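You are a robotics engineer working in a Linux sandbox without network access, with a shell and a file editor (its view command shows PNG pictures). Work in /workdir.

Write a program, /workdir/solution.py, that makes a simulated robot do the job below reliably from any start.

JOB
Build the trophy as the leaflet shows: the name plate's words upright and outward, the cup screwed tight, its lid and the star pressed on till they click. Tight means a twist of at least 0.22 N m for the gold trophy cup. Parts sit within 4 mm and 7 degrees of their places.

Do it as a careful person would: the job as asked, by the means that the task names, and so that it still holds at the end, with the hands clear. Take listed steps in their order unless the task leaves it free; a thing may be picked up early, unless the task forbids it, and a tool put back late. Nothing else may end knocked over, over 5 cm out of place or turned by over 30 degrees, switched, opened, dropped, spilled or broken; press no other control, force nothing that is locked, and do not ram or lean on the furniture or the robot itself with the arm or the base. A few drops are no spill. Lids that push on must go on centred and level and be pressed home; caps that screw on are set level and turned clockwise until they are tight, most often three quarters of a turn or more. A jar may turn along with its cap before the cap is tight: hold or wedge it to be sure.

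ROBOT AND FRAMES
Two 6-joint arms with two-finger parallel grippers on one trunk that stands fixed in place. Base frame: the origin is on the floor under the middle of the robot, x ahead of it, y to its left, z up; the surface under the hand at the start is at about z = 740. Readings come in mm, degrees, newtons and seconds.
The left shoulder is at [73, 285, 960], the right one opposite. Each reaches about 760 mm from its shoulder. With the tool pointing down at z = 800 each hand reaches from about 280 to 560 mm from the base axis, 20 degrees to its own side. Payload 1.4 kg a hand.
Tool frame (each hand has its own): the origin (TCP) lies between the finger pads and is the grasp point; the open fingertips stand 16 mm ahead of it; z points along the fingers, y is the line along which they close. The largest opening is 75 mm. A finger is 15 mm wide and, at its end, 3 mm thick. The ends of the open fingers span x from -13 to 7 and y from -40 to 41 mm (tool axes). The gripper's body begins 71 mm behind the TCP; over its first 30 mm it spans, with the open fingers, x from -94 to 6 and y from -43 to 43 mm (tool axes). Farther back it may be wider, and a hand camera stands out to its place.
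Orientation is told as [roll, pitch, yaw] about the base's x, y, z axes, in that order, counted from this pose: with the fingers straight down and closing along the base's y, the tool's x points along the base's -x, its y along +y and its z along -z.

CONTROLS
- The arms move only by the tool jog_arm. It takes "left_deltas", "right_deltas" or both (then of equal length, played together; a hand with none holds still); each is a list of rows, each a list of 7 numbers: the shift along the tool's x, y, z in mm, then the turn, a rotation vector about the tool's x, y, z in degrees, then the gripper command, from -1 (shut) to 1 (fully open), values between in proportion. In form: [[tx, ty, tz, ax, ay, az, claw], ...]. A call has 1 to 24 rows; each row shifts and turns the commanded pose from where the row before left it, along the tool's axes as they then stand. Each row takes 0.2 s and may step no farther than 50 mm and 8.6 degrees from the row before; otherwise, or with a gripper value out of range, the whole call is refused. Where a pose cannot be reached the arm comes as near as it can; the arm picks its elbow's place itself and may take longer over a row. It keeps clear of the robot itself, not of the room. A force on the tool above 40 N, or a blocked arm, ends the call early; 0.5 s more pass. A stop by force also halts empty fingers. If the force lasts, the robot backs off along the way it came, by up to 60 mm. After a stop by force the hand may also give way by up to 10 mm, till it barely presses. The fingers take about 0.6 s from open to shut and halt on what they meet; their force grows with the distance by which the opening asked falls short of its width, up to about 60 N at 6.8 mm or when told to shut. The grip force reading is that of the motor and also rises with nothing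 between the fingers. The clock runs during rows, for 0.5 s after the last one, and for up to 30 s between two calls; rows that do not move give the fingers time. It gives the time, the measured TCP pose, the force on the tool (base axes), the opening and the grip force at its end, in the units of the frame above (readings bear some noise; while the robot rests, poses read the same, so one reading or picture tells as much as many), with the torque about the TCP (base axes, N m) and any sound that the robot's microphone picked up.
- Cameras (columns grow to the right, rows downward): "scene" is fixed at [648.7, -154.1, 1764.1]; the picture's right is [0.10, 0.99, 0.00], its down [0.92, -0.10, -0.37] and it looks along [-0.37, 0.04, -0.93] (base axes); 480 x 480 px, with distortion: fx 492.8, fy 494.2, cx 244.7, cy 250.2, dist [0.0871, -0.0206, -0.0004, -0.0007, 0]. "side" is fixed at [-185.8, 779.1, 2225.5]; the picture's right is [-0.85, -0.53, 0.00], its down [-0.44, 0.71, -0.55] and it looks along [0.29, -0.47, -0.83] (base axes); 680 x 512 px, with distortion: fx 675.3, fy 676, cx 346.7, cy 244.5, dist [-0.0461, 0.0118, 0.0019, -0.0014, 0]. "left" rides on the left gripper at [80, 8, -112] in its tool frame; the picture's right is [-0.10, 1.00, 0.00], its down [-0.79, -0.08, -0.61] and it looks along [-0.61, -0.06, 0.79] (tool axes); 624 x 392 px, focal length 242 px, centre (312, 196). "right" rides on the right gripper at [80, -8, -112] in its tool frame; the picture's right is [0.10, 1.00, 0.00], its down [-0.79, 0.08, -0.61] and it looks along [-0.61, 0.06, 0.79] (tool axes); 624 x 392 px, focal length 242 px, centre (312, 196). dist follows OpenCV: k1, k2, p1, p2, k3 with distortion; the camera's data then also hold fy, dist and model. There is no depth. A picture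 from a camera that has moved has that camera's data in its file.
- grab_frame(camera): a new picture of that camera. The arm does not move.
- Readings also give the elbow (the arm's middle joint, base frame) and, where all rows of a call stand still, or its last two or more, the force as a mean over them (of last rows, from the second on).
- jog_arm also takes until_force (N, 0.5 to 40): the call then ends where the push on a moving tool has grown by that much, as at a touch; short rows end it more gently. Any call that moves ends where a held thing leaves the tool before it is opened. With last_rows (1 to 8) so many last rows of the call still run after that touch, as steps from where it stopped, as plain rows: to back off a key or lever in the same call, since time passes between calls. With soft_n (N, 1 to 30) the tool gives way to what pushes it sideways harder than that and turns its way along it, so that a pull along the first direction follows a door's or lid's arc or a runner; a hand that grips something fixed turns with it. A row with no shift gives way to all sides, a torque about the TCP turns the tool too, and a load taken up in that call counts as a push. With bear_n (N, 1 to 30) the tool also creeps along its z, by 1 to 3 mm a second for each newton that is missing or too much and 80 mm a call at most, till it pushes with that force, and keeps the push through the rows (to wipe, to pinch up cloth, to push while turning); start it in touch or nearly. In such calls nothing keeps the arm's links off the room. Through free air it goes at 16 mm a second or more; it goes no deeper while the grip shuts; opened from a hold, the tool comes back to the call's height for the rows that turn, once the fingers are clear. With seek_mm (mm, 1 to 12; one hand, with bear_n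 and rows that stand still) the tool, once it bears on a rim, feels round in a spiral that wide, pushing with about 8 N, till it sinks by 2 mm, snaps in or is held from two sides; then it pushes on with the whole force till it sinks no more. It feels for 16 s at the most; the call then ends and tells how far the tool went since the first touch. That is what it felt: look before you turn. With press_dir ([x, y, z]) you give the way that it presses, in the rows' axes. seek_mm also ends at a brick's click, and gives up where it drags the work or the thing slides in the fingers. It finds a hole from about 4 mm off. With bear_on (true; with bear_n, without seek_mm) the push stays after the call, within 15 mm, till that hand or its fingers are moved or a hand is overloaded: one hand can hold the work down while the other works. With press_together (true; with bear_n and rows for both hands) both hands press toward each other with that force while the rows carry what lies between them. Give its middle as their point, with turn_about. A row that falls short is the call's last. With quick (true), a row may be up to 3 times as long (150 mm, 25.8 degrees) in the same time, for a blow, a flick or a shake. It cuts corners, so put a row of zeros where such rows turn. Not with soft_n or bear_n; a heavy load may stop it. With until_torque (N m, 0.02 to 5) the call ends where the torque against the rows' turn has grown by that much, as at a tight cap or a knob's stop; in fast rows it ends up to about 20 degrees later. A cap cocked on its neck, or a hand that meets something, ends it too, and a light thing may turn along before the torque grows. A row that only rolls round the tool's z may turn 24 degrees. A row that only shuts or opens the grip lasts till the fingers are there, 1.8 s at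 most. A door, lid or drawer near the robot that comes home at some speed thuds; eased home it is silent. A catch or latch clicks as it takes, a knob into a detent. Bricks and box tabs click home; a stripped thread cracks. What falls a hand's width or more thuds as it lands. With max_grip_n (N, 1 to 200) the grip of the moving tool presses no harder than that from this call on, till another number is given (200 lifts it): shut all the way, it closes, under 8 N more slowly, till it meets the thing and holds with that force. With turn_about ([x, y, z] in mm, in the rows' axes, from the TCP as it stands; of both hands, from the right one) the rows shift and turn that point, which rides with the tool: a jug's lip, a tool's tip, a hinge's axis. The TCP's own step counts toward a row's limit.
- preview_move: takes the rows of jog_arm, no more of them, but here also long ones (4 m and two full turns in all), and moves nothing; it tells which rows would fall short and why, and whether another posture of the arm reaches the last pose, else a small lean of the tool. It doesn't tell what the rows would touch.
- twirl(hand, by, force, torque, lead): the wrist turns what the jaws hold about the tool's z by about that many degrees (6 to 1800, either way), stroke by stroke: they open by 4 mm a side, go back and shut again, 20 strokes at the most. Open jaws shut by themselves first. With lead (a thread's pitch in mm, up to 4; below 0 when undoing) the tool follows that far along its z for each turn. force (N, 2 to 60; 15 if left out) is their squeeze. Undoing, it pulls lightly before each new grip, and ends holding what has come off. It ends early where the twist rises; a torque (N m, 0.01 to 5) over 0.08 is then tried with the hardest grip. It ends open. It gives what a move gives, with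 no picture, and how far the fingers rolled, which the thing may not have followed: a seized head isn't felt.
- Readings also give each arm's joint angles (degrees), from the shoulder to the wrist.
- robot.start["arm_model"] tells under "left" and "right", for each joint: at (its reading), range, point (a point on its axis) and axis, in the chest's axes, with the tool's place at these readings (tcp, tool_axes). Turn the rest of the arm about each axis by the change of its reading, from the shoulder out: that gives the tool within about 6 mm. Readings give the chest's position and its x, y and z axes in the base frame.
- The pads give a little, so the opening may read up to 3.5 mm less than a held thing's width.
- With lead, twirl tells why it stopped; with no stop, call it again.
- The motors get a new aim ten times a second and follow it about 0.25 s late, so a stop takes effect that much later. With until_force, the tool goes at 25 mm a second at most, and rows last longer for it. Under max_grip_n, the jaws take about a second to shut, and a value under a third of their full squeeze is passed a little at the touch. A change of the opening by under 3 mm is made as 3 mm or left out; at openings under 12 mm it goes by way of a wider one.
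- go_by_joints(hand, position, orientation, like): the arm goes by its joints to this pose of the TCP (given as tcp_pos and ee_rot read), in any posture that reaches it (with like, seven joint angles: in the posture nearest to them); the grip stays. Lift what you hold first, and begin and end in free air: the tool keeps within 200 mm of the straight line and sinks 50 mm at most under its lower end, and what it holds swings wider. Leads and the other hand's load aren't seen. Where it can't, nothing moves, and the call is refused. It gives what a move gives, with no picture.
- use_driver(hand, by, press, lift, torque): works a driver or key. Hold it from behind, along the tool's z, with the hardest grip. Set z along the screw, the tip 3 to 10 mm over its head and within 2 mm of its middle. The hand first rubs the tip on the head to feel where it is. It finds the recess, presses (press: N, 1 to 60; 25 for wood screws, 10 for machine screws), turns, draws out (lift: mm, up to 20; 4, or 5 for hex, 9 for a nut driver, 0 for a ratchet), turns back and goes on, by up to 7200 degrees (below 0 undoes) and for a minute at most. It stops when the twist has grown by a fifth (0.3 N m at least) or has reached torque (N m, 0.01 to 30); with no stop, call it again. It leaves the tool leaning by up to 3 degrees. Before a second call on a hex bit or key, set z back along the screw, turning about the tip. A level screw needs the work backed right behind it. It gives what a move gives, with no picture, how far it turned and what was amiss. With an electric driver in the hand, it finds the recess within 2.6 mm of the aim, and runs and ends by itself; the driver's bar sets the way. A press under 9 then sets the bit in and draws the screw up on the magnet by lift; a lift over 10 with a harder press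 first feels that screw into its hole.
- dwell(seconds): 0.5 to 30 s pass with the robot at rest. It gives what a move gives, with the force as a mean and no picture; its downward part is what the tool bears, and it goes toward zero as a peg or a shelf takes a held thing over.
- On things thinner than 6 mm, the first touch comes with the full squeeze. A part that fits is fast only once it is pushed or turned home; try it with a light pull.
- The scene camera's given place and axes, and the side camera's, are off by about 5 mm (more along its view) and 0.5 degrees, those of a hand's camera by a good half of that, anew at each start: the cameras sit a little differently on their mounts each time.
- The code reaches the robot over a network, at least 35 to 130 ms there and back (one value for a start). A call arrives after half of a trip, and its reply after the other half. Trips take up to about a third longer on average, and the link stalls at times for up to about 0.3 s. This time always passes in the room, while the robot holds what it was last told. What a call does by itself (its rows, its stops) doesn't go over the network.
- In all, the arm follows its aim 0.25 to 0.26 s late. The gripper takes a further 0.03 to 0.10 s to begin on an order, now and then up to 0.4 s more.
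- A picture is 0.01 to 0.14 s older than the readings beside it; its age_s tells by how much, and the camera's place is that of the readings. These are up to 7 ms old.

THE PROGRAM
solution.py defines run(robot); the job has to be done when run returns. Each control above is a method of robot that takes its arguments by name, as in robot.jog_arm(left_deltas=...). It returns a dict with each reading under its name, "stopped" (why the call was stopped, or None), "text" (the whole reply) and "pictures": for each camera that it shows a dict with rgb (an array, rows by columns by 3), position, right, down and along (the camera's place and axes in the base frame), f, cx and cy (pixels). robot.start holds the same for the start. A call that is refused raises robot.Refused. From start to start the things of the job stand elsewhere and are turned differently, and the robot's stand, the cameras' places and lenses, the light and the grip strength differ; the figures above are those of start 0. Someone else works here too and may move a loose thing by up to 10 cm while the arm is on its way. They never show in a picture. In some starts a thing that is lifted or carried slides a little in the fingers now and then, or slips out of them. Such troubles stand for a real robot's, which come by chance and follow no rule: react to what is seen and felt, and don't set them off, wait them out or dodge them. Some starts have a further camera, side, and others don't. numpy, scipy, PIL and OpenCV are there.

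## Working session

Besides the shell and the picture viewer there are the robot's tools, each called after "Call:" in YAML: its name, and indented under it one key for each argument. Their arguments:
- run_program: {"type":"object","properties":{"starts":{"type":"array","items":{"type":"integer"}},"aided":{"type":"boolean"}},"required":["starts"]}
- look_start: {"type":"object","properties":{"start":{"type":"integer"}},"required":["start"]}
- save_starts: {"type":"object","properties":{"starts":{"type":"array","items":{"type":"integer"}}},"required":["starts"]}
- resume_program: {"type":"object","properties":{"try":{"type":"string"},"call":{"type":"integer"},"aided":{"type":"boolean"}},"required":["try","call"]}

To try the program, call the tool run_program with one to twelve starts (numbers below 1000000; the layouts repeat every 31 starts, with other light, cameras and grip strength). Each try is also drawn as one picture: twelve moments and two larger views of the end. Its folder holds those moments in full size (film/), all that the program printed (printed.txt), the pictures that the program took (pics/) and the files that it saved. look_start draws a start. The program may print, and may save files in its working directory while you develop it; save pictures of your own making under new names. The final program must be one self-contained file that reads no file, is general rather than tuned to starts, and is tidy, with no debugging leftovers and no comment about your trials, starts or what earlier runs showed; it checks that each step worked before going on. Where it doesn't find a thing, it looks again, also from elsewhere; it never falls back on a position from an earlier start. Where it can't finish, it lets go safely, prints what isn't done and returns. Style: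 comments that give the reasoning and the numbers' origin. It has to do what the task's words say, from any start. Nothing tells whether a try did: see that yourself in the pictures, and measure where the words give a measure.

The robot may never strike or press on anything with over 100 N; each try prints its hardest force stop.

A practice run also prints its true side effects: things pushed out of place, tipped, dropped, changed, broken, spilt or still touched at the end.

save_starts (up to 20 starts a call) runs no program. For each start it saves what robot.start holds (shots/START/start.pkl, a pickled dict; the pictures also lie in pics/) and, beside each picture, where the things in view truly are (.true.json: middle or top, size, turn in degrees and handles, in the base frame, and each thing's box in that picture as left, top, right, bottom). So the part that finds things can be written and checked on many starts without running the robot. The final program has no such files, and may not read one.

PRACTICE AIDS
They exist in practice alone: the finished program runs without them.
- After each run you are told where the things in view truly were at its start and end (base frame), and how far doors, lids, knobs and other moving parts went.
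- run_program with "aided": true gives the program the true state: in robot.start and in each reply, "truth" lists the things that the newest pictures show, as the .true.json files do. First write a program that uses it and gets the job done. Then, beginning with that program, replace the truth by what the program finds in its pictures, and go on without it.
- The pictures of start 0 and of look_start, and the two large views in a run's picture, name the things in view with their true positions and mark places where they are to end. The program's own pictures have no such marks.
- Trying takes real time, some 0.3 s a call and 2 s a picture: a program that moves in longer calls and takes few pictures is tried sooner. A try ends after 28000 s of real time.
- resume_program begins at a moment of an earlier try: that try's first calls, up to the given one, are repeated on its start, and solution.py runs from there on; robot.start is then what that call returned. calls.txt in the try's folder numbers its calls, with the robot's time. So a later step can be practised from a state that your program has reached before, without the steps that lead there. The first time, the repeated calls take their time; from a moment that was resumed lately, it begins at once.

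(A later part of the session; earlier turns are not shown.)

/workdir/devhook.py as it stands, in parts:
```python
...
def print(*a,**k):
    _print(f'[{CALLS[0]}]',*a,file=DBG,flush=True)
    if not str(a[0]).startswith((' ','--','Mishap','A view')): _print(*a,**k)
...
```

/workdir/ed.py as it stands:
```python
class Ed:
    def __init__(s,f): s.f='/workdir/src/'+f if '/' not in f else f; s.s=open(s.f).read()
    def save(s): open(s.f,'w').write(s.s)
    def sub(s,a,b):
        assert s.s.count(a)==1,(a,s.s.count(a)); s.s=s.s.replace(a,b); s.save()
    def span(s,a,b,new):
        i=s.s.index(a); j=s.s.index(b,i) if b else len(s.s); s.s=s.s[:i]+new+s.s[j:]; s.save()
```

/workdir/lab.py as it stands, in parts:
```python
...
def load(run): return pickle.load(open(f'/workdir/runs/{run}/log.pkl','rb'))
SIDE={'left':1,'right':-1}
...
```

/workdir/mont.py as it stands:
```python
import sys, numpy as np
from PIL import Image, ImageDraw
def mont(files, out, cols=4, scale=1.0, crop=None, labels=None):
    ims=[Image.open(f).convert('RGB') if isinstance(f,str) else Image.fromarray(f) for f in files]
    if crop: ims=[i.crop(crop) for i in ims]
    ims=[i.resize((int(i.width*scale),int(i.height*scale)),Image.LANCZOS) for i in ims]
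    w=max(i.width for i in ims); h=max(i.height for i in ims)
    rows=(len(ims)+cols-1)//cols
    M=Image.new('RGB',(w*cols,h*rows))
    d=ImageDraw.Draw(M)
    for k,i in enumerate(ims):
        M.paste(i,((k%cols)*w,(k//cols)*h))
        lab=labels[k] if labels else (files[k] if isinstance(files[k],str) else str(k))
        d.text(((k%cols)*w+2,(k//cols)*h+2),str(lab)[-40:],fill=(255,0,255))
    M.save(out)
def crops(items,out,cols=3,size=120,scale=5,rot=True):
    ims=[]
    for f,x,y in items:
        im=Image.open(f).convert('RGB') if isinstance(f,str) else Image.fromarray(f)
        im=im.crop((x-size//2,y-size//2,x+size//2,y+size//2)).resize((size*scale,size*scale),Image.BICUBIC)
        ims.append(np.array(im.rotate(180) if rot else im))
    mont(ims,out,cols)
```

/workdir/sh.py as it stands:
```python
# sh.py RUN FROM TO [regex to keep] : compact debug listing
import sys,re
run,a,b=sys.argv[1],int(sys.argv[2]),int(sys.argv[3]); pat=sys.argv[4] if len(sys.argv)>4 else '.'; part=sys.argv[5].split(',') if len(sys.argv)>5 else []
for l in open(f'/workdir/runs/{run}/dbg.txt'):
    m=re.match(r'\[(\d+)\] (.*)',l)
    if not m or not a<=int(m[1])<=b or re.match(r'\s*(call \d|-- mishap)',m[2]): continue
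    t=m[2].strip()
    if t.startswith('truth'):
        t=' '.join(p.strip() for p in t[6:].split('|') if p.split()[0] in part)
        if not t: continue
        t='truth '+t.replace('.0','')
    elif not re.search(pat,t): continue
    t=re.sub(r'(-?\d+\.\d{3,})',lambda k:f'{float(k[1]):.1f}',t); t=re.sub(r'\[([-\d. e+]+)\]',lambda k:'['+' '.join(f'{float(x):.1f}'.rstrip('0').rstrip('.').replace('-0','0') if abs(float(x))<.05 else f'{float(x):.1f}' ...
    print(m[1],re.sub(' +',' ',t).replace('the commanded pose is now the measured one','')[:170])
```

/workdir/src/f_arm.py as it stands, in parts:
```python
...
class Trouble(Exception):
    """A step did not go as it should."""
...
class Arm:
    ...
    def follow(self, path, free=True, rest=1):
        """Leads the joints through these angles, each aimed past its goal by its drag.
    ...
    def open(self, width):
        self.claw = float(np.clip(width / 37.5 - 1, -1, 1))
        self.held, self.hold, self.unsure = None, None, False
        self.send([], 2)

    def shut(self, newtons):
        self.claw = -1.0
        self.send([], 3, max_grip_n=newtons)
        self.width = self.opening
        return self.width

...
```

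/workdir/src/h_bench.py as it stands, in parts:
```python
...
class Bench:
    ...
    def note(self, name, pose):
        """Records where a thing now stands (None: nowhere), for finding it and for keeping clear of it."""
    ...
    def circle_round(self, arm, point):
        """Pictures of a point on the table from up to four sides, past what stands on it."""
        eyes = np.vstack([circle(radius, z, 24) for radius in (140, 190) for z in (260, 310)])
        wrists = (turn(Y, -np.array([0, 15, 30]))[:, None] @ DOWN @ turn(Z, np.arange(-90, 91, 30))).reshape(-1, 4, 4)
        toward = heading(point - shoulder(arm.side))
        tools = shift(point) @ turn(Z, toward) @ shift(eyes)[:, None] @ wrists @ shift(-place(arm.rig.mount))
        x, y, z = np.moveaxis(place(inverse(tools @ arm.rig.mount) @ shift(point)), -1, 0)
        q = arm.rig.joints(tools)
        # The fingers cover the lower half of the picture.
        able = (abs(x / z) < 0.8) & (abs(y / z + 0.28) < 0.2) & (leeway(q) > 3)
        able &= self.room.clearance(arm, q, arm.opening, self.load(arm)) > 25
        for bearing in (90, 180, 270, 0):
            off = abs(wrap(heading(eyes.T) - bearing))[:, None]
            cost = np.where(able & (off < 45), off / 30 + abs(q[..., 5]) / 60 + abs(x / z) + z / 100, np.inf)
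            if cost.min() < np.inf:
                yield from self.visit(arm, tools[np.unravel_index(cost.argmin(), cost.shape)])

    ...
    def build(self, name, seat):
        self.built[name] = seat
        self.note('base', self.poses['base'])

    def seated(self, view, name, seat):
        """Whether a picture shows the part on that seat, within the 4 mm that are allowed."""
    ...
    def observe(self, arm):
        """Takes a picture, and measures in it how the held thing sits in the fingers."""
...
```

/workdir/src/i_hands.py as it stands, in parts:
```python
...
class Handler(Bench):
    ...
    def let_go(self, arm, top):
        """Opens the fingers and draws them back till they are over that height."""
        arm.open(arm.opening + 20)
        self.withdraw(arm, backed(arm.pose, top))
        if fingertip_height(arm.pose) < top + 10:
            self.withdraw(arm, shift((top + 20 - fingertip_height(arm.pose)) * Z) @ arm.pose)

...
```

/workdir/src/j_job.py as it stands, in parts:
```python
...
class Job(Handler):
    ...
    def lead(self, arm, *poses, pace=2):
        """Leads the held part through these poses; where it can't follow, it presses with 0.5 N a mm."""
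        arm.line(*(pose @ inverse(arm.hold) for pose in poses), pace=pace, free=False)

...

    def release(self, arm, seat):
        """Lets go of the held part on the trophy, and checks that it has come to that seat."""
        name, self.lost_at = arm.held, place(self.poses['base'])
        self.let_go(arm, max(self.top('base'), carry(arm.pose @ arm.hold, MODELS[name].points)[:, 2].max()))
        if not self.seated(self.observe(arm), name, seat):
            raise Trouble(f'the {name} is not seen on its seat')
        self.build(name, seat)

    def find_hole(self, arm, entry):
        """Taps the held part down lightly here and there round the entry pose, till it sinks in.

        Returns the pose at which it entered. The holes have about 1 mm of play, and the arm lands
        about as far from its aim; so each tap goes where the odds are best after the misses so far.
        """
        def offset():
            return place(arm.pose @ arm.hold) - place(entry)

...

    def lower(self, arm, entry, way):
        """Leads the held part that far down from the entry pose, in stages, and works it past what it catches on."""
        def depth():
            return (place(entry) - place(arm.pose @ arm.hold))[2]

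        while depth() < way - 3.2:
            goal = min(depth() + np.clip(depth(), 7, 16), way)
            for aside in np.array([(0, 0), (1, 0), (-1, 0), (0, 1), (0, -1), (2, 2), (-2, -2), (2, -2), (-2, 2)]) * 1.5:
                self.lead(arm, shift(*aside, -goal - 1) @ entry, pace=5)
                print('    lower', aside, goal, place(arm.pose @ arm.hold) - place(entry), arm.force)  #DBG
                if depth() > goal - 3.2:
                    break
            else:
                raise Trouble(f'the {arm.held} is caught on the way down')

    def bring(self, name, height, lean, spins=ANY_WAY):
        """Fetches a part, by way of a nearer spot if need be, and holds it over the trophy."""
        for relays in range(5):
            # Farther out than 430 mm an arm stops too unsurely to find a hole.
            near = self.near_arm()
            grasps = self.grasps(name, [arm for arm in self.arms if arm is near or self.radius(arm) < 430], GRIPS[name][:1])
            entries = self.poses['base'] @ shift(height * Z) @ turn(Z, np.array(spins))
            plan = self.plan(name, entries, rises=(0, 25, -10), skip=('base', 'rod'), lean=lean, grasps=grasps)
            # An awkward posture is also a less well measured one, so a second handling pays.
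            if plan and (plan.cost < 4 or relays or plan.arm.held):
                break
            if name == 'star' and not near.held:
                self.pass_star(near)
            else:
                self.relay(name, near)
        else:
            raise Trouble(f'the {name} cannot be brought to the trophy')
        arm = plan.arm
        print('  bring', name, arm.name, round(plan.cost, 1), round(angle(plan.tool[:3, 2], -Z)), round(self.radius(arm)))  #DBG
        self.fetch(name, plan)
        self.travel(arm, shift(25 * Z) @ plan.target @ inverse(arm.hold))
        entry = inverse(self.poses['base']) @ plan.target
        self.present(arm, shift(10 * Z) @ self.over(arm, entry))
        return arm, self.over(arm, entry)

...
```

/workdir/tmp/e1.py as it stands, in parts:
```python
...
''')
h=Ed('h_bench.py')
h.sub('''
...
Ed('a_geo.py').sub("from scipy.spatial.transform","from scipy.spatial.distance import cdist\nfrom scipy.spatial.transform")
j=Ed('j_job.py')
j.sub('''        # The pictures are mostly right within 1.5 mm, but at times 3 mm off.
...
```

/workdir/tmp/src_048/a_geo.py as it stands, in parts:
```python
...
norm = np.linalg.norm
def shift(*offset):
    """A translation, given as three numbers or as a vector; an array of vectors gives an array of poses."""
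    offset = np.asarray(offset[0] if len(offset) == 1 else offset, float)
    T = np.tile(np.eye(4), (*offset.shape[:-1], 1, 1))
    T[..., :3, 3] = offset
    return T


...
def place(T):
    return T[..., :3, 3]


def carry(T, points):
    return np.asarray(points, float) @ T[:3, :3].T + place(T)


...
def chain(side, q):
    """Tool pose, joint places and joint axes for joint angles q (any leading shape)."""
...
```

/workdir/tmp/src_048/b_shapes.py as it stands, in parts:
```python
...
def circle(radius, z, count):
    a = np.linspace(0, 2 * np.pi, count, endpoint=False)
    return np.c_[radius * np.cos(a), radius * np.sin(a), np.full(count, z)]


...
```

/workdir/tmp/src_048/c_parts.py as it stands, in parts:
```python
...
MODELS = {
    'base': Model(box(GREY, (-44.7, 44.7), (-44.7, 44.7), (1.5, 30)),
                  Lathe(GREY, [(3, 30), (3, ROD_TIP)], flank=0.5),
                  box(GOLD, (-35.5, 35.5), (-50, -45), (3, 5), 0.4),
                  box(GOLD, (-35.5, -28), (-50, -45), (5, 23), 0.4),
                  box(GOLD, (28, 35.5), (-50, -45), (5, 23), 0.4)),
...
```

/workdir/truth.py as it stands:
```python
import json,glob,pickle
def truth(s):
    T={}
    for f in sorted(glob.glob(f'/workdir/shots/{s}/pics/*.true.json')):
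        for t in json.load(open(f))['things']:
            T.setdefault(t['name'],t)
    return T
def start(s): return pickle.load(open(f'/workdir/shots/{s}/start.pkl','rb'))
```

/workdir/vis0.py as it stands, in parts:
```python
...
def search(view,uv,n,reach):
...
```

```bash
cd /workdir && cat > tmp/w11.py <<'E'
import sys; sys.path.insert(0,'/workdir')
from lab import *
D=load(sys.argv[1]); 
for m in D['moves']:
    if int(sys.argv[2])<=m['call']<=int(sys.argv[3]):
        s=SIDE[m['arm']]
        pc=chain(s,m['cmd'])[0]; pm=chain(s,m['motors'])[0]; p0=chain(s,m['q0'])[0]; pe=chain(s,m['path'][-1])[0]
        print(m['call'],m['who'],'n',len(m['path']),'q0',place(p0),'goal',place(pe),'cmd',place(pc),'motors',place(pm),'F',m['F'],'dq',m['cmd']-m['motors'])
E
python tmp/w11.py 050_start25 307 312;  python tmp/w11.py 050_start21 318 322; python tmp/w11.py 050_start21 350 354; python tmp/w11.py 050_start25 345 350; cat runs/050_start25/printed.txt | tail -5; ls runs/050_start25
```

```text
307 line n 4 q0 [ 358.28 -288.75  931.3 ] goal [ 359.28 -288.98  922.33] cmd [ 361.16 -287.39  917.  ] motors [ 359.5 -289.9  922.6] F [0.6 0.1 0.5] dq [ 0.04  0.94  0.17 -0.76 -0.54  0.89]
308 line n 2 q0 [ 359.49 -289.52  922.68] goal [ 358.94 -289.18  919.83] cmd [ 361.76 -285.99  921.56] motors [ 359.3 -288.5  920.9] F [ 3.  -0.2  2.2] dq [ 0.06 -0.22  0.04 -0.6  -0.55  0.71]
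309 line n 2 q0 [ 359.31 -289.41  920.79] goal [ 358.92 -289.18  912.82] cmd [ 360.47 -285.05  907.49] motors [ 358.8 -288.5  913.2] F [ 0.3 -0.5  0.7] dq [ 0.32  1.1  -0.01 -0.64 -0.55  0.23]
310 line n 3 q0 [ 358.84 -289.41  913.29] goal [ 358.87 -289.18  898.81] cmd [ 360.15 -285.23  893.5 ] motors [ 360.1 -289.   908.5] F [ 0.4 -0.4  9.9] dq [ 0.33  2.01  1.12 -1.97 -0.6   0.35]
312 line n 2 q0 [ 360.1  -289.41  908.41] goal [ 360.38 -289.18  898.83] cmd [ 359.2 -288.9  903.3] motors [ 359.3 -289.2  903.3] F [0.  0.2 0.6] dq [ 0.05 -0.02  0.03 -0.01  0.    0.05]
318 line n 4 q0 [ 329.61 -246.58  932.61] goal [ 330.85 -246.41  924.  ] cmd [ 331.31 -246.17  921.03] motors [ 330.2 -247.7  923.5] F [-1.1  0.  -0.1] dq [-0.18  0.66 -0.01 -0.43 -0.75 -0.03]
319 line n 2 q0 [ 330.13 -247.28  923.59] goal [ 330.18 -246.98  921.49] cmd [ 330.97 -246.4   921.52] motors [ 330.  -247.7  922.2] F [-0.1  0.7  0.6] dq [-0.17 -0.09  0.34 -0.71 -0.59  0.25]
320 line n 2 q0 [ 329.93 -247.3   922.29] goal [ 330.28 -246.96  914.21] cmd [ 330.47 -246.5   911.28] motors [ 330.  -247.7  914.7] F [-0.4  0.5  0.3] dq [-0.17  0.76  0.09 -0.43 -0.61  0.14]
322 line n 3 q0 [ 329.94 -247.31  914.79] goal [ 330.48 -246.93  900.05] cmd [ 330.9 -246.8  910.2] motors [ 330.8 -246.7  910.2] F [ 2.1  0.  -0.2] dq [-0.03  0.02 -0.02 -0.   -0.01 -0.02]
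350 line n 4 q0 [ 330.22 -247.22  930.61] goal [ 330.5  -247.26  922.35] cmd [ 330.8  -247.48  919.02] motors [ 330.8 -247.1  924.8] F [-0.5  0.9  0.4] dq [-0.08  0.68  0.72 -1.   -0.02 -0.04]
351 line n 3 q0 [ 330.73 -246.7   924.88] goal [ 330.8  -246.92  919.85] cmd [ 330.79 -246.14  916.46] motors [ 330.7 -246.3  920.2] F [ 0.5 -0.4  0.6] dq [ 0.27  0.49  0.43 -0.66  0.46  0.23]
352 line n 2 q0 [ 330.8  -246.69  920.29] goal [ 330.91 -246.9   912.25] cmd [ 330.44 -244.38  908.93] motors [ 330.4 -246.4  912.6] F [-0.3  0.   0.5] dq [ 0.19  0.39  0.56 -0.92 -0.41 -0.14]
354 line n 4 q0 [ 330.51 -246.91  912.68] goal [ 331.11 -246.86  897.37] cmd [ 331.4 -246.3  909.3] motors [ 331.3 -246.1  910.1] F [-2.  -0.6  3.3] dq [-0.04  0.16  0.04 -0.1  -0.01 -0.04]
345 line n 1 q0 [ 360.39 -289.6   916.41] goal [ 360.05 -289.47  915.36] cmd [ 360.65 -287.95  917.14] motors [ 360.7 -289.6  915.3] F [ 0.3 -0.5 -0.1] dq [-0.01 -0.92  0.64 -0.62 -0.59 -0.04]
346 line n 2 q0 [ 360.68 -289.56  915.19] goal [ 360.02 -289.47  907.07] cmd [ 359.28 -287.63  901.84] motors [ 360.3 -289.3  908.9] F [-0.3  0.3  2.5] dq [ 0.06  0.79  0.74 -0.89 -0.49 -0.07]
347 line n 3 q0 [ 360.31 -289.35  908.99] goal [ 359.98 -289.47  894.65] cmd [ 359.01 -288.76  889.39] motors [ 360.5 -289.4  908. ] F [-0.1  0.4 15. ] dq [ 0.01  2.01  1.97 -2.72 -0.16  0.18]
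348 line n 3 q0 [ 360.48 -289.33  907.91] goal [ 361.49 -289.47  894.68] cmd [ 360.48 -287.07  889.45] motors [ 360.6 -289.4  907.9] F [-0.6 -0.6 12.5] dq [ 0.12  2.29  1.56 -2.59 -0.61 -0.11]
349 line n 3 q0 [ 360.6  -289.33  907.93] goal [ 358.47 -289.47  894.63] cmd [ 357.47 -287.4   889.46] motors [ 359.2 -290.   894.2] F [0.3 0.1 0.4] dq [ 0.18  0.31  0.81 -0.76 -0.59 -0.05]
350 line n 4 q0 [ 359.2  -289.39  894.29] goal [ 359.92 -289.47  877.37] cmd [ 358.6  -288.03  872.22] motors [ 359.8 -289.9  878.3] F [-0.3  0.7  0.6] dq [ 0.1   0.86  0.45 -0.64 -0.49 -0.12]
ALL DONE
calls.txt
dbg.txt
film
film.png
log.pkl
pics
printed.txt
solution.py
```

```bash
cd /workdir && python - <<'E'
from ed import Ed
e=Ed('j_job.py')
e.span("    def lower(self, arm, entry, way):","    def bring(",'''    def lower(self, arm, entry, way):
        """Leads the held part that far down from the entry pose, in stages, so that nothing is forced."""
        def depth():
            return (place(entry) - place(arm.pose @ arm.hold))[2]

        def sinks(stage, aside):
            goal = min(depth() + stage, way)
            self.lead(arm, shift(aside - (goal + 1) * Z) @ entry, pace=stage / 3)
            print('    lower', aside[:2], goal, place(arm.pose @ arm.hold) - place(entry), arm.force)  #DBG
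            return depth() > goal - 2 - stage / 5

        # Parts tend to catch 15 to 21 mm under the rod's tip; they are then lifted and tried a little aside.
        for aside in np.vstack([np.zeros(3), circle(1.2, 0, 4), circle(2, 0, 6), circle(3, 0, 6)]):
            if aside.any():
                self.lead(arm, shift(aside + (2 - depth()) * Z) @ entry)
            while sinks(6, aside):
                if depth() > min(way - 3.2, 26):
                    while depth() < way - 5.2 and sinks(16, np.zeros(3)):
                        pass
                    return
        raise Trouble(f'the {arm.held} is caught on the way down')

''')
E
grep -n "def circle" -A4 src/a_geo.py; python sh.py 050_start22 296 400 'shut|Mishap|bring|move|sight stem|stock|hold stem' stem | head -70
```

```text
299 sight stem 0.0 0.0 [0 0 0] [0 0 0]
299 sight stem 0.0 0.0 [0 0 0] [0 0 0]
299 Mishap: the stem is not where it was.
299 thread>bring>relay>lay>move>fetch>locate
300 truth stem [693, 162, 754] y5 t0
312 sight stem 0.0 0.0 [0 0 0] [0 0 0]
312 sight stem 0.0 0.0 [0 0 0] [0 0 0]
314 sight stem 0.0 0.0 [0 0 0] [0 0 0]
314 sight stem 0.0 0.0 [0 0 0] [0 0 0]
316 sight stem 0.0 0.0 [0 0 0] [0 0 0]
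316 sight stem 0.0 0.0 [0 0 0] [0 0 0]
316 stock ['stem', 'cup', 'lid', 'star', 'stand'] {}
319 sight stem 0.0 0.0 [0 0 0] [0 0 0]
319 sight stem 0.0 0.0 [0 0.6 0] [0 0 0]
321 sight stem 0.0 0.0 [0 0 0] [0 0 0]
321 sight stem 0.0 0.0 [0 0 0] [0 0 0]
323 sight stem 0.0 0.0 [0 0 0] [0 0 0]
323 sight stem 0.0 0.0 [0 0 0] [0 0 0]
323 stock ['stem'] {'stem': array([693.22, 164.49, 740. ])}
323 move stem left 2.6 [380 -60 740] -30.0 40.0
326 sight stem 0.86 0.89 [-2.6 2.1 -5.1] [0 0 0]
333 shut stem 28.4 [-0.8 0.7 -6.4] [0 -0.3 0.4]
335 Mishap: the fingers did not close on the stem as they should.
335 thread>bring>relay>lay>move>fetch>close_on
336 truth stem [693, 164, 754] y6 t0
346 sight stem 0.0 0.0 [0 0 0] [0 0 0]
346 sight stem 0.0 0.0 [0 0 0] [0 0 0]
348 sight stem 0.0 0.0 [0 0 0] [0 0 0]
348 sight stem 0.0 0.0 [0 0 0] [0 0 0]
350 sight stem 0.0 0.0 [0 0 0] [0 0 0]
350 sight stem 0.0 0.0 [0 0 0] [0 0 0]
350 stock ['stem', 'cup', 'lid', 'star', 'stand'] {}
353 sight stem 0.87 0.88 [-1.4 2.6 -0.1] [0 0 0]
357 move stem left 2.6 [380 -60 740] -30.0 40.0
360 sight stem 0.86 0.9 [2 -0.4 -4.8] [0 0 0]
366 shut stem 28.1 [-3 0.9 -6.7] [0.2 0.4 -0.3]
368 Mishap: the fingers did not close on the stem as they should.
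368 thread>bring>relay>lay>move>fetch>close_on
369 truth stem [694, 166, 754] y7 t0
379 sight stem 0.0 0.0 [0 0 0] [0 0 0]
379 sight stem 0.0 0.0 [0 0 0] [0 0 0]
381 sight stem 0.0 0.0 [0 0 0] [0 0 0]
381 sight stem 0.0 0.0 [0 0 0] [0 0 0]
383 sight stem 0.0 0.0 [0 0 0] [0 0 0]
383 sight stem 0.0 0.0 [0 0 0] [0 0 0]
383 stock ['stem', 'cup', 'lid', 'star', 'stand'] {}
386 sight stem 0.83 0.85 [-1.3 2.2 -0.2] [0 0 0]
390 move stem left 2.6 [380 -60 740] -30.0 40.0
393 sight stem 0.88 0.9 [2.1 -0.2 -4.9] [0 0 0]
399 shut stem 21.6 [0.2 0.7 -0.9] [0.1 -0.2 -0.1]
```

```bash
cd /workdir && cat > tmp/w12.py <<'E'
import sys; sys.path.insert(0,'/workdir')
from lab import *
D=load(sys.argv[1]); 
for m in D['moves']:
    if int(sys.argv[2])<=m['call']<=int(sys.argv[3]):
        print(m['call'],m['who'],'n',len(m['path']),'step',m['path'][-1]-m['q0'],'left',m['path'][-1]-m['q'],'err',m['err'],'bias',m['bias'][:3],'F',m['F'])
print(m['q'])
E
python tmp/w12.py 050_start22 325 333; echo;  python tmp/w12.py 050_start22 359 366; echo; python tmp/w12.py 050_start22 392 399; grep -h "  shut " runs/050_start*/dbg.txt | python -c "
import sys,re,numpy as np
E=[]
for l in sys.stdin:
    m=re.search(r'shut (\w+) ([\d.]+) \[(.*?)\]',l); e=np.array(m[3].split(),float); E.append(e)
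    if np.linalg.norm(e)>3: print(m[1],m[2],e)
print(len(E),np.std(E,0),np.mean(E,0))"
```

```text
325 swing n 17 step [-28.39  39.55 -21.87 -43.33  -2.67  -3.59] left [-0.11  0.06  0.37 -0.45 -0.09  0.2 ] err [ 0.23 -0.79  1.94] bias [ 0.59 -0.29  0.53] F [-1.2  0.5 -1.3]
327 nudge n 3 step [ 0.   -0.3   0.    2.25  0.95  0.55] left [ 0.   -0.26  0.12 -0.02  0.01  0.  ] err [-0.15 -0.01 -1.87] bias [ 0.56 -0.03  0.04] F [-0.8  0.2 -1.1]
328 line n 4 step [ -0.08  11.25 -13.98   0.58  -0.99  -0.34] left [-0.08  0.1  -0.72  0.25  0.19 -0.03] err [-2.52 -0.97 -2.88] bias [ 0.58 -0.03  0.05] F [-2.5  0.1  0.7]
329 nudge n 2 step [ 0.    0.    0.   -0.79  0.49  0.  ] left [ 0.    0.    0.17 -0.35  0.12  0.  ] err [-0.54 -0.24  0.32] bias [1.14 0.   0.8 ] F [-1.8  0.3  0.5]
330 nudge n 1 step [ 0.    0.    0.    0.    0.   -0.36] left [ 0.02  0.    0.32 -0.1   0.    0.22] err [1.24 0.09 1.79] bias [1.47 0.02 0.99] F [-1.2 -0.4  0.1]
331 line n 6 step [-0.05  2.49 -2.29  0.26 -0.16  0.56] left [-0.02 -0.02 -0.69  1.12  0.34 -0.19] err [ 0.35 -1.49 -2.21] bias [1.1  0.06 0.48] F [0.5 0.  0.1]
332 nudge n 1 step [0.   0.   0.   0.   0.45 0.  ] left [ 0.    0.   -0.03  0.08 -0.25 -0.09] err [ 0.29  0.59 -0.02] bias [1.1  0.06 0.48] F [ 2.6 -0.6  0.5]
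[-21.17  -9.33  93.85  72.63  88.82  -2.01]

359 swing n 15 step [-21.32  38.1  -19.25 -43.99  -2.37  -3.67] left [-0.01  0.16  0.01 -0.39  0.17  0.27] err [-1.05 -0.24  0.87] bias [0.15 0.41 0.58] F [-1.6  0.7  1.6]
361 nudge n 1 step [ 0.    0.    0.    0.3   0.   -0.64] left [ 0.   -0.01  0.36 -0.4   0.    0.04] err [ 0.34 -0.03  1.27] bias [0.41 0.46 0.37] F [-0.1  1.8 -0.4]
362 line n 4 step [  0.18  12.58 -16.67   3.47   0.31   1.09] left [ 0.02 -0.46  0.88 -0.44 -0.28 -0.03] err [ 1.3   0.81 -0.34] bias [0.32 0.47 0.02] F [-3.5  0.8  0.6]
363 nudge n 1 step [ 0.    0.    0.    0.   -0.37  0.  ] left [ 0.   -0.02  0.28 -0.09 -0.07 -0.05] err [ 0.94 -0.03  1.34] bias [0.1  0.32 0.22] F [ 0.   0.3 -0.6]
364 nudge n 1 step [0.   0.   0.   0.52 0.   0.  ] left [ 0.    0.1  -0.17  0.05  0.01 -0.03] err [-0.32  0.01  0.07] bias [-0.23  0.33 -0.22] F [ 3.  -0.9  0.1]
365 line n 6 step [ 0.04  2.   -1.07 -1.34  0.05 -0.09] left [ 0.04 -0.1  -0.19  0.33  0.14  0.29] err [ 0.02  0.32 -1.56] bias [-0.28  0.34 -0.25] F [-0.6  0.1 -0.1]
[-21.17  -9.33  93.85  72.63  88.82  -2.01]

392 swing n 15 step [-21.33  38.41 -19.61 -43.84  -2.37  -4.06] left [-0.17  0.08 -0.35  0.25  0.12  0.06] err [-1.11 -1.9  -0.86] bias [-0.31  0.4   0.76] F [-2.2 -0.1  0.5]
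394 nudge n 1 step [0.   0.   0.   0.   1.01 0.65] left [ 0.    0.02 -0.01  0.   -0.33 -0.25] err [0.2  0.74 0.21] bias [-0.04  0.88  0.98] F [ 0.8 -0.4  0.2]
395 line n 4 step [  0.02  12.63 -17.56   4.9   -1.08  -0.7 ] left [ 0.02  0.21 -0.41  0.32  0.57  0.18] err [-0.41 -1.22  0.31] bias [-0.08  0.69  0.99] F [-3.1  0.2  1. ]
396 nudge n 1 step [0.   0.   0.   0.   0.45 0.  ] left [ 0.    0.02 -0.12  0.01 -0.16  0.  ] err [-0.35  0.55 -0.5 ] bias [0.03 1.05 0.91] F [ 1.1  0.2 -0.6]
397 nudge n 1 step [0.   0.   0.   0.   0.   0.47] left [ 0.    0.13 -0.47  0.21  0.   -0.07] err [-1.1   0.16 -1.14] bias [0.01 0.94 0.91] F [ 1.9 -0.8  0.5]
398 line n 6 step [ 0.04  2.75 -3.07  0.21 -0.03 -0.34] left [ 0.04 -0.03 -0.09  0.18 -0.03  0.22] err [ 0.29  0.65 -0.48] bias [0.37 0.88 1.56] F [-2.1 -0.8 -0.1]
[-21.17  -9.33  93.85  72.63  88.82  -2.01]
cup 54.3 [-2.62 -0.65 -5.19]
star 21.3 [-0.26 -0.35  4.47]
star 35.5 [0.15 1.17 3.72]
star 21.2 [-1.28 -1.41  5.64]
star 34.9 [-0.48  1.39 -3.65]
dish 52.9 [-0.08 -0.21  3.73]
star 21.2 [0.01 0.07 3.78]
column 38.8 [ 0.19 -0.76 -3.31]
stem 21.8 [-1.78 -1.24 -5.24]
star 21.4 [-1.83  0.47  3.63]
dish 51.8 [0.33 0.58 3.19]
column 38.9 [-0.73 -0.16 -3.38]
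stem 28.4 [-0.82  0.73 -6.36]
stem 28.1 [-3.02  0.94 -6.7 ]
star 21.6 [-1.01 -1.1   5.68]
star 35.1 [1.42 2.45 1.44]
star 21.3 [-0.07  0.    3.69]
star 21.4 [-0.33 -2.78  5.42]
column 39.2 [-0.73  0.5  -3.17]
star 21.5 [-0.14 -1.06  3.23]
dish 51.7 [2.03 0.01 5.43]
column 38.2 [-0.98  0.85 -2.8 ]
star 35.0 [-3.16 -0.06  2.39]
star 21.6 [ 1.02 -0.93  4.88]
128 [0.92219072 0.80638696 2.19439894] [-0.35046875 -0.12796875 -0.25007812]
```

```bash
cd /workdir && cat > tmp/w13.py <<'E'
import sys; sys.path.insert(0,'/workdir')
from lab import *
import re
out={}
for d in sorted(glob.glob('/workdir/runs/050_start*')+glob.glob('/workdir/runs/048_start*')):
    D=pickle.load(open(d+'/log.pkl','rb')); M={m['call']:m for m in D['moves']}
    for l in open(d+'/dbg.txt'):
        m=re.match(r'\[(\d+)\]\s+shut (\w+) ([\d.]+) \[(.*?)\]',l)
        if not m: continue
        c=int(m[1]); e=np.array(m[4].split(),float); mv=M.get(c-1)
        if mv is None or mv['who']!='line': continue
        s=SIDE[mv['arm']]; lead=place(chain(s,mv['cmd'])[0])-place(chain(s,mv['motors'])[0])
        out.setdefault(m[2],[]).append((round((e-mv['err'])[2],1),round(lead[2],1)))
for k,v in out.items(): print(k,' '.join(f'{a}/{b}' for a,b in sorted(v)))
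E
python tmp/w13.py
```

```text
base -2.5/-9.9 -2.5/-9.6 -2.4/-9.0 -2.1/-8.3 -1.8/-8.6 -1.7/-6.4 -1.5/-7.4 -1.3/-7.2 -1.2/-5.2 -1.0/-10.1 -1.0/-6.5 -0.9/-9.4 -0.8/-7.6 -0.6/-5.0 -0.5/-7.5 -0.5/-7.4 -0.4/-8.4 -0.2/-8.5 -0.2/-7.6 -0.1/-9.5 0.1/-10.1 0.1/-6.7
drum -1.9/-8.0 -1.6/-8.0 -1.5/-10.0 -1.3/-8.2 -1.2/-11.1 -1.2/-10.1 -1.0/-8.9 -1.0/-8.1 -0.9/-11.3 -0.9/-7.4 -0.6/-11.7 -0.6/-8.8 -0.6/-5.9 -0.5/-12.4 -0.5/-7.6 -0.3/-12.7 -0.3/-7.2 -0.2/-12.5 -0.2/-7.7 -0.2/-6.3 -0.1/-11.9 -0.1/-6.8 -0.1/-4.9
dish -0.3/-7.8 -0.2/-11.2 -0.2/-11.1 -0.2/-4.0 -0.1/-12.4 -0.1/-10.5 -0.1/-7.6 -0.1/-7.2 -0.0/-10.2 0.0/-8.9
column -6.2/-10.3 -4.6/-8.9 -4.3/-9.0 -4.2/-10.1 -4.1/-8.7 -4.0/-6.6 -3.4/-8.7 -2.9/-6.9 -2.6/-8.9 -2.6/-8.6 -2.5/-8.1 -2.5/-6.0 -2.3/-5.6 -2.0/-5.9 -2.0/-5.4 -1.8/-8.1 -1.8/-6.4 -1.7/-7.6 -1.7/-5.5 -1.4/-7.4 -1.4/-7.4 -1.3/-10.7 -1.3/-7.4 -1.2/-10.2 -1.2/-6.9 -1.1/-7.2 -1.1/-5.0 -0.9/-6.3 -0.8/-7.2 -0.1/-5.8
top -2.9/-6.5 -2.6/-8.7 -2.4/-10.4 -2.3/-7.4 -2.3/-6.5 -1.6/-8.0 -1.3/-10.2 -1.3/-4.4 -1.0/-9.1 -0.7/-9.6 -0.5/-7.5 -0.4/-6.7 -0.4/-3.2 -0.3/-5.5 -0.1/-7.7 0.0/-11.0
stem -5.1/-12.0 -4.8/-10.7 -3.6/-9.2 -3.6/-7.3 -2.6/-7.7 -2.6/-5.7 -2.5/-9.8 -2.2/-5.1 -2.1/-8.7 -1.7/-6.2 -1.3/-7.2 -1.0/-5.5 -0.9/-5.1 -0.8/-6.0 -0.4/-11.3 -0.3/-7.8 -0.3/-6.7 -0.2/-6.7 -0.1/-10.3
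cup -4.4/-8.4 -3.9/-11.7 -3.3/-9.8 -2.9/-8.0 -2.7/-8.5 -2.5/-7.2 -2.5/-7.1 -2.1/-10.1 -1.7/-4.9 -1.6/-6.1 -1.2/-7.2 -1.2/-6.8 -1.1/-3.1 -1.0/-10.4 -1.0/-7.7 -0.9/-10.8 -0.8/-6.6 -0.7/-8.6 -0.2/-8.7
lid -3.6/-7.6 -2.5/-9.9 -2.5/-8.3 -2.3/-7.3 -2.1/-6.7 -1.3/-7.6 -1.3/-5.3 -1.2/-3.1 -1.0/-8.0 -1.0/-5.9 -0.9/-6.4 -0.6/-9.2 -0.5/-12.2 -0.5/-6.2 -0.5/-5.8 -0.4/-6.4 -0.2/-7.2 -0.2/-6.4 -0.1/-6.9
star -1.6/-6.1 -1.5/3.6 -0.5/-1.2 -0.3/-10.2 -0.2/-10.8 -0.2/-10.2 -0.2/-0.7 0.0/-3.7 0.1/-1.7 0.1/-0.4 0.2/-2.2 0.3/-12.4
plate -4.0/-11.7 -3.5/-12.2 -2.3/-8.9 -1.6/-10.2 -1.2/-10.5 -0.7/-8.6 -0.7/-7.4 -0.7/-5.7 -0.5/-5.3 -0.4/-9.4 -0.3/-9.8 -0.3/-6.1 -0.2/-6.4 0.6/-8.5 1.5/-6.9
```

```bash
cd /workdir && python - <<'E'
from ed import Ed
e=Ed('f_arm.py')
e.sub('''    def shut(self, newtons):
        self.claw = -1.0
''','''    def shut(self, newtons):
        # A joint that is still aimed past its goal would creep on at the jaws' jolt.
        self.follow([self.q], free=False, rest=0)
        self.claw = -1.0
''')
E
python sh.py 050_start26 88 125 'Mishap|seated|sight (base|plate)|stock|hold|before|leant|corner|both|home' base,plate | head -50; echo; python sh.py 050_start25 70 105 'Mishap|seated|sight (base|plate)|stock|hold|move|shut' base,plate | head -30
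```

```text
89 hold plate 0.77 [0.3 -0.1 0.4] [0 -0.2 -0.1] 60.8
92 hold plate 0.77 [-0.1 0.3 0.8] [0 -0.5 0] 60.8
92 sight base 0.78 0.81 [-0.7 -0.5 0.9] [-0.1 0.1 0.7]
96 hold plate 0.83 [0.8 -0.2 -1.2] [0 -0.1 0] 60.8
96 sight base 0.74 0.78 [0 -0.4 1.2] [0 0.1 -0.4]
99 before [-2.4 -5 22.1]
100 leant [-2.3 -0.4 21.2] [-1.9 2.2 0.9]
101 corner [0.5 -0.7 14.2] [0.9 1.6 -0.3]
102 both [0.1 -0.7 8.1] [-1.6 0.4 0.9]
103 home [-0.5 -0.6 0.8] [-1 -0.3 -0.2]
107 sight base 0.87 0.9 [-1 1.5 0] [-0.1 0.1 0]
107 seated plate 0.0 0.0 1 0.0 [0 0 0]
107 Mishap: the plate is not seen on its seat.
108 truth base [336, 84, 824] y-134 t0 plate [305, 115, 764] y-134 t1
118 sight base 0.83 0.83 [1.4 0.1 0.6] [-0.1 0.1 -0.2]
118 sight base 0.84 0.83 [-0.1 0.1 0.6] [-0.1 0.1 -0.1]
118 seated plate 0.98 0.0 0 0.7 [-0.5 -0.2 -1.6]
120 sight base 0.72 0.77 [-1.4 1.1 0] [0 0.3 -0.3]
120 seated plate 0.0 0.0 1 0.0 [0 0 0]
122 sight base 0.85 0.87 [2 -0.9 1.6] [-0.1 0 0.1]
122 seated plate 0.0 0.0 1 0.0 [0 0 0]
122 stock ['plate'] {}
125 sight base 0.87 0.66 [0.5 0.8 2.3] [0.1 0.1 0.2]
125 seated plate 0.68 0.5 11 0.58 [0.1 -0.2 -0.3]

71 hold base 0.58 [1.1 0.8 3.3] [-0.2 -0.3 -0.1] 5.2
78 sight base 0.83 0.84 [-1.2 0.5 1.6] [0.1 0 -0.8]
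81 sight plate 0.8 0.78 [-0.9 0.2 -1.4] [-0.1 0 -0.3]
86 shut plate 60.7 [0.2 -0.3 -0.9] [0.2 -0.1 -0.1]
88 hold plate 0.79 [-0.3 -0.1 0.2] [0 -0.1 0] 60.7
91 hold plate 0.75 [0.1 0.2 0.5] [0 -0.4 0] 60.7
91 sight base 0.12 0.07 [3 -1 0] [0 0 -0.3]
91 sight base 0.2 0.18 [7 -35 5.6] [0 0 2.2]
91 Mishap: the base is not where it was.
92 truth base [370, -8, 824] y-135 t0 plate [323, 118, 810] y-135 t2
99 sight base 0.24 0.09 [-25.9 -6 0] [0 0 0.7]
99 sight base 0.24 0.11 [-30.8 -10.9 -0.4] [0 0 0.6]
101 sight base 0.05 0.04 [-11.1 6.7 -0.1] [0 0 0.8]
101 sight base 0.1 0.09 [-38.1 -21.1 -1.2] [0 0 3.6]
103 sight base 0.11 0.09 [7.2 3.1 0] [0 0 1]
103 sight base 0.11 0.06 [-22.6 8.5 0] [0 0 0.1]
103 stock ['base'] {'base': array([373.71, -12.07, 740. ])}
```

```bash
cd /workdir && python - <<'E'
from ed import Ed
e=Ed('j_job.py')
e.span("    def release(self, arm, seat):","    def find_hole(",'''    def release(self, arm, seat):
        """Lets go of the held part on the trophy, and checks that it has come to that seat, if need be from all sides."""
        name, self.lost_at = arm.held, place(self.poses['base'] @ seat)
        top = max(self.top('base'), carry(arm.pose @ arm.hold, MODELS[name].points)[:, 2].max())
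        self.let_go(arm, top)
        self.room.posts[name] = [(*self.lost_at[:2], 30, top)]
        views = itertools.chain([self.observe(arm)], self.circle_round(arm, self.lost_at))
        if not any(self.seated(view, name, seat) for view in views):
            raise Trouble(f'the {name} is not seen on its seat')
        self.build(name, seat)

''')
e=Ed('h_bench.py')
e.sub('''        self.built[name] = seat
        self.note('base', self.poses['base'])
''','''        self.built[name] = seat
        self.note(name, None)
        self.note('base', self.poses['base'])
''')
e.sub('"""Pictures of a point on the table from up to four sides, past what stands on it."""','"""Pictures of a point from up to four sides, past what stands over it."""')
E
cat src/g_room.py; grep -n "circle" src/a_geo.py src/b_shapes.py | head -3; python build.py x7.py
```

```text
# ---------------------------------------------------------------------------------------------
# Free space, and ways through it.
# ---------------------------------------------------------------------------------------------

SHELF = np.array([158.0, 0, 865])                # the upper front edge of the robot's own shelf, from its pictures


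def hand_spheres(side, opening):
    """Centres (tool frame) and radii of spheres that wrap the fingers, body, wrist and camera."""
    half = np.array(Finger(FINGER).corners)
    half = np.vstack([*half, *(half[:-1] + half[1:]) / 2]) + [0, opening / 2, 0]
    spheres = [(*p, 0) for p in np.vstack([half, half * [1, -1, 1]])]
    spheres += [(x, y, -80, 26) for x in (-72, -40, -10) for y in (-36, 0, 36)]
    spheres += [(-44, 0, -125, 36), (-44, 0, -165, 36), (80, 8 * side, -112, 24), (35, 0, -118, 14)]
    return np.array(spheres, float)


def cylinder_gap(points, x, y, radius, top):
    out, up = np.hypot(points[..., 0] - x, points[..., 1] - y) - radius, points[..., 2] - top
    return np.hypot(np.maximum(out, 0), np.maximum(up, 0)) + np.minimum(np.maximum(out, up), 0)


def facing(side, point, tilt, yaw=0.0):
    """A tool pose at the point: leaning away from the arm by tilt, then turned about the vertical."""
    return shift(point) @ turn(Z, heading(point - shoulder(side)) + yaw) @ turn(Y, -np.asarray(tilt)) @ DOWN


def polar(side, bearing, radius, z):
    return carry(turn(Z, bearing), radius * X) + shoulder(side) * [1, 1, 0] + z * Z


class Room:
    """Where the table lies, and what stands on or behind it."""

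    CELL, CORNER, CELLS = 10.0, np.array([0.0, -900.0]), (110, 180)     # a grid over the arms' reach

    def __init__(self):
        self.posts = {}                         # name -> [(x, y, radius, top)]
        self.centres = np.moveaxis(np.indices(self.CELLS), 0, -1) * self.CELL + self.CORNER
        self.walls = self.boards = np.full(self.CELLS, 999.0)
        self.table = np.zeros(self.CELLS)

    def lookup(self, grid, points):
        cells = np.clip((points[..., :2] - self.CORNER) / self.CELL + 0.5, 0, np.array(self.CELLS) - 1).astype(int)
        return grid[cells[..., 0], cells[..., 1]]

    def chart(self, views):
        """Table top is what shows green in at least two pictures; what rises behind it is in the way."""
        points, votes = np.dstack([self.centres, np.full(self.CELLS, TABLE)]), np.zeros(self.CELLS)
        for view in views:
            uv = view.pixels(points)
            green = cv2.erode((view.labels == GREEN).astype(np.uint8), np.ones((3, 3)))
            votes += cv2.remap(green, uv.astype(np.float32), None, cv2.INTER_NEAREST) * view.shows(uv)
        for x, y, radius, _ in itertools.chain(*self.posts.values()):
            votes[norm(self.centres - [x, y], axis=2) < radius + 15] = 2
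        disc = cv2.getStructuringElement(cv2.MORPH_ELLIPSE, (13, 13))       # fills in what the parts hide
        table = cv2.morphologyEx((votes >= 2).astype(np.uint8), cv2.MORPH_OPEN, np.ones((3, 3)))
        patches = cv2.connectedComponents(cv2.morphologyEx(table, cv2.MORPH_CLOSE, disc))[1]
        table = (patches == np.bincount(patches[patches > 0]).argmax()).astype(np.uint8)
        behind = (table == 0) & np.any([self.lookup(cv2.erode(table, np.ones((5, 5))), u * self.centres)
                                        for u in np.linspace(0.2, 1, 30)], axis=0)
        within = cv2.fillConvexPoly(np.zeros_like(table), cv2.convexHull(cv2.findNonZero(table)), 1)
        within = cv2.erode(within, np.ones((5, 5))) > 0

        def distance(blocked):
            inner, outer = (cv2.distanceTransform(m.astype(np.uint8), cv2.DIST_L2, 5) for m in (blocked, ~blocked))
            return self.CELL * np.minimum(outer - inner, 99)

        self.walls, self.boards, self.table = distance(behind & ~within), distance(behind & within), distance(table == 0)

    def gap(self, points, skip=()):
        """Distance of points from the walls, the leaflet and all things but those in skip."""
        height = points[..., 2] - TABLE
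        # The leaflet stands on the table, 265 mm high, and leans back by a third of that.
        gap = np.minimum(self.lookup(self.walls, points),
                         np.maximum(self.lookup(self.boards, points) + 0.3 * height, height - 275))
        for name, posts in self.posts.items():
            for post in posts if name not in skip else ():
                gap = np.minimum(gap, cylinder_gap(points, *post))
        return gap

    def body(self, arm, q, opening, load=None):
        """Spheres (centres for each posture, radii) of an arm with its hand and load."""
        spheres = hand_spheres(arm.side, opening)
        if load is not None:
            spheres = np.vstack([spheres, np.c_[load, np.zeros(len(load))]])
        tool, places, _ = chain(arm.side, q + arm.rig.errors[:6])
        hand = spheres[:, :3] @ np.swapaxes(tool[..., :3, :3], -1, -2) + place(tool)[..., None, :]
        links = [places[..., k, :] * (1 - u) + places[..., k + 1, :] * u for k in (1, 2) for u in (0.25, 0.5, 0.75, 1)]
        centres = np.concatenate([hand, np.stack(links, -2)], -2) + arm.rig.errors[6:9]
        return centres, np.r_[spheres[:, 3], [40] * len(links)]

    def clearance(self, arm, q, opening, load=None, skip=(), floor=True):
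        """The least gap round the arm for each posture in q. Without floor, fingers and load may touch the table."""
        q = np.nan_to_num(q)
        centres, radii = self.body(arm, q, opening, load)
        gap = np.minimum(self.gap(centres, skip), np.where(floor | (radii > 0), centres[..., 2] - TABLE, 999))
        gap[..., :-8] = np.minimum(gap, self.own_gap(arm, q, centres))[..., :-8]
        if 'other arm' not in skip:
            theirs, their_radii = self.body(arm.other, arm.other.q, arm.other.opening)
            for centre, radius in [*zip(theirs[-21::2], their_radii[-21::2]), (place(arm.other.pose), 10)]:
                gap = np.minimum(gap, norm(centres - centre, axis=-1) - radius - 25)
        return (gap - radii).min(-1)

    @staticmethod
    def own_gap(arm, q, centres):
        """Distance from the robot's shelf and shoulders, both where they are and where its controller keeps off them."""
        drawn = (chain(arm.side, q)[0] @ inverse(arm.rig.tool(q)))[..., None, :3, :]
        points = np.array([centres, (drawn[..., :3] @ centres[..., None])[..., 0] + drawn[..., 3]])
        return np.min([np.maximum(points[..., 0] - SHELF[0], points[..., 2] - SHELF[2]),
                       *(cylinder_gap(points, *shoulder(side)[:2], 60, 1000) for side in (1, -1))], axis=(0, 1))

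    def route(self, arm, goal, load=None):
        """Joint-space corners of the shortest of some ways to the goal that keeps 25 mm clear."""
        start, side = arm.q, arm.side
        stations = [(radius, z, tilt) for z, tilt in ((880, 0), (880, 30), (960, 10), (1020, 20), (1100, 35), (1180, 50))
                    for radius in (260, 340, 420, 500)]
        bends = arm.rig.joints(np.array([facing(side, polar(side, 0, r, z), tilt) for r, z, tilt in stations]))
        ways = [[goal]]
        for bend in bends[leeway(bends) > 3]:
            a, m, b = (np.r_[q[0], bend[1:4], q[4:]] for q in (start, (start + goal) / 2, goal))
            level = [np.r_[q[0], bend[1:]] for q in (start, goal)]
            ways += [[a, goal], [m, goal], [b, goal], [a, b, goal], [*level, goal]]

        def dense(way):
            corners = np.vstack([start, way])
            return np.vstack([np.linspace(p, q, int(abs(q - p).max() / 2.5) + 2) for p, q in zip(corners, corners[1:])])

        best = (-np.inf, None)
        for way in sorted(ways, key=lambda way: norm(np.diff([start, *way], axis=0) * [2, 1, 1, 0.6, 0.6, 0.3], axis=1).sum()):
            path = dense(way)
            gaps = self.clearance(arm, path, arm.opening, load)
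            travelled = np.r_[0, np.cumsum(norm(np.diff(place(chain(side, path)[0]), axis=0), axis=1))]
            # Near its ends a way can't be asked to keep much clearer than the ends themselves.
            needed = np.minimum(25, np.minimum(gaps[0] + 0.15 * travelled, gaps[-1] + 0.15 * (travelled[-1] - travelled)) - 4)
            best = max(best, ((gaps - needed).min(), way), key=lambda option: option[0])
            if best[0] >= 0:
                break
        if best[0] < -15:
            raise Trouble(f'there is no clear way for the {arm.name} arm')
        return best[1]
src/b_shapes.py:12:def circle(radius, z, count):
src/b_shapes.py:32:        self.patches = [np.vstack([circle(*a, 20), circle(*b, 20)]) for a, b in zip(outer, outer[1:])]
src/b_shapes.py:44:            P = circle(radius, z, int(max(10, 2 * np.pi * radius / step)))
```

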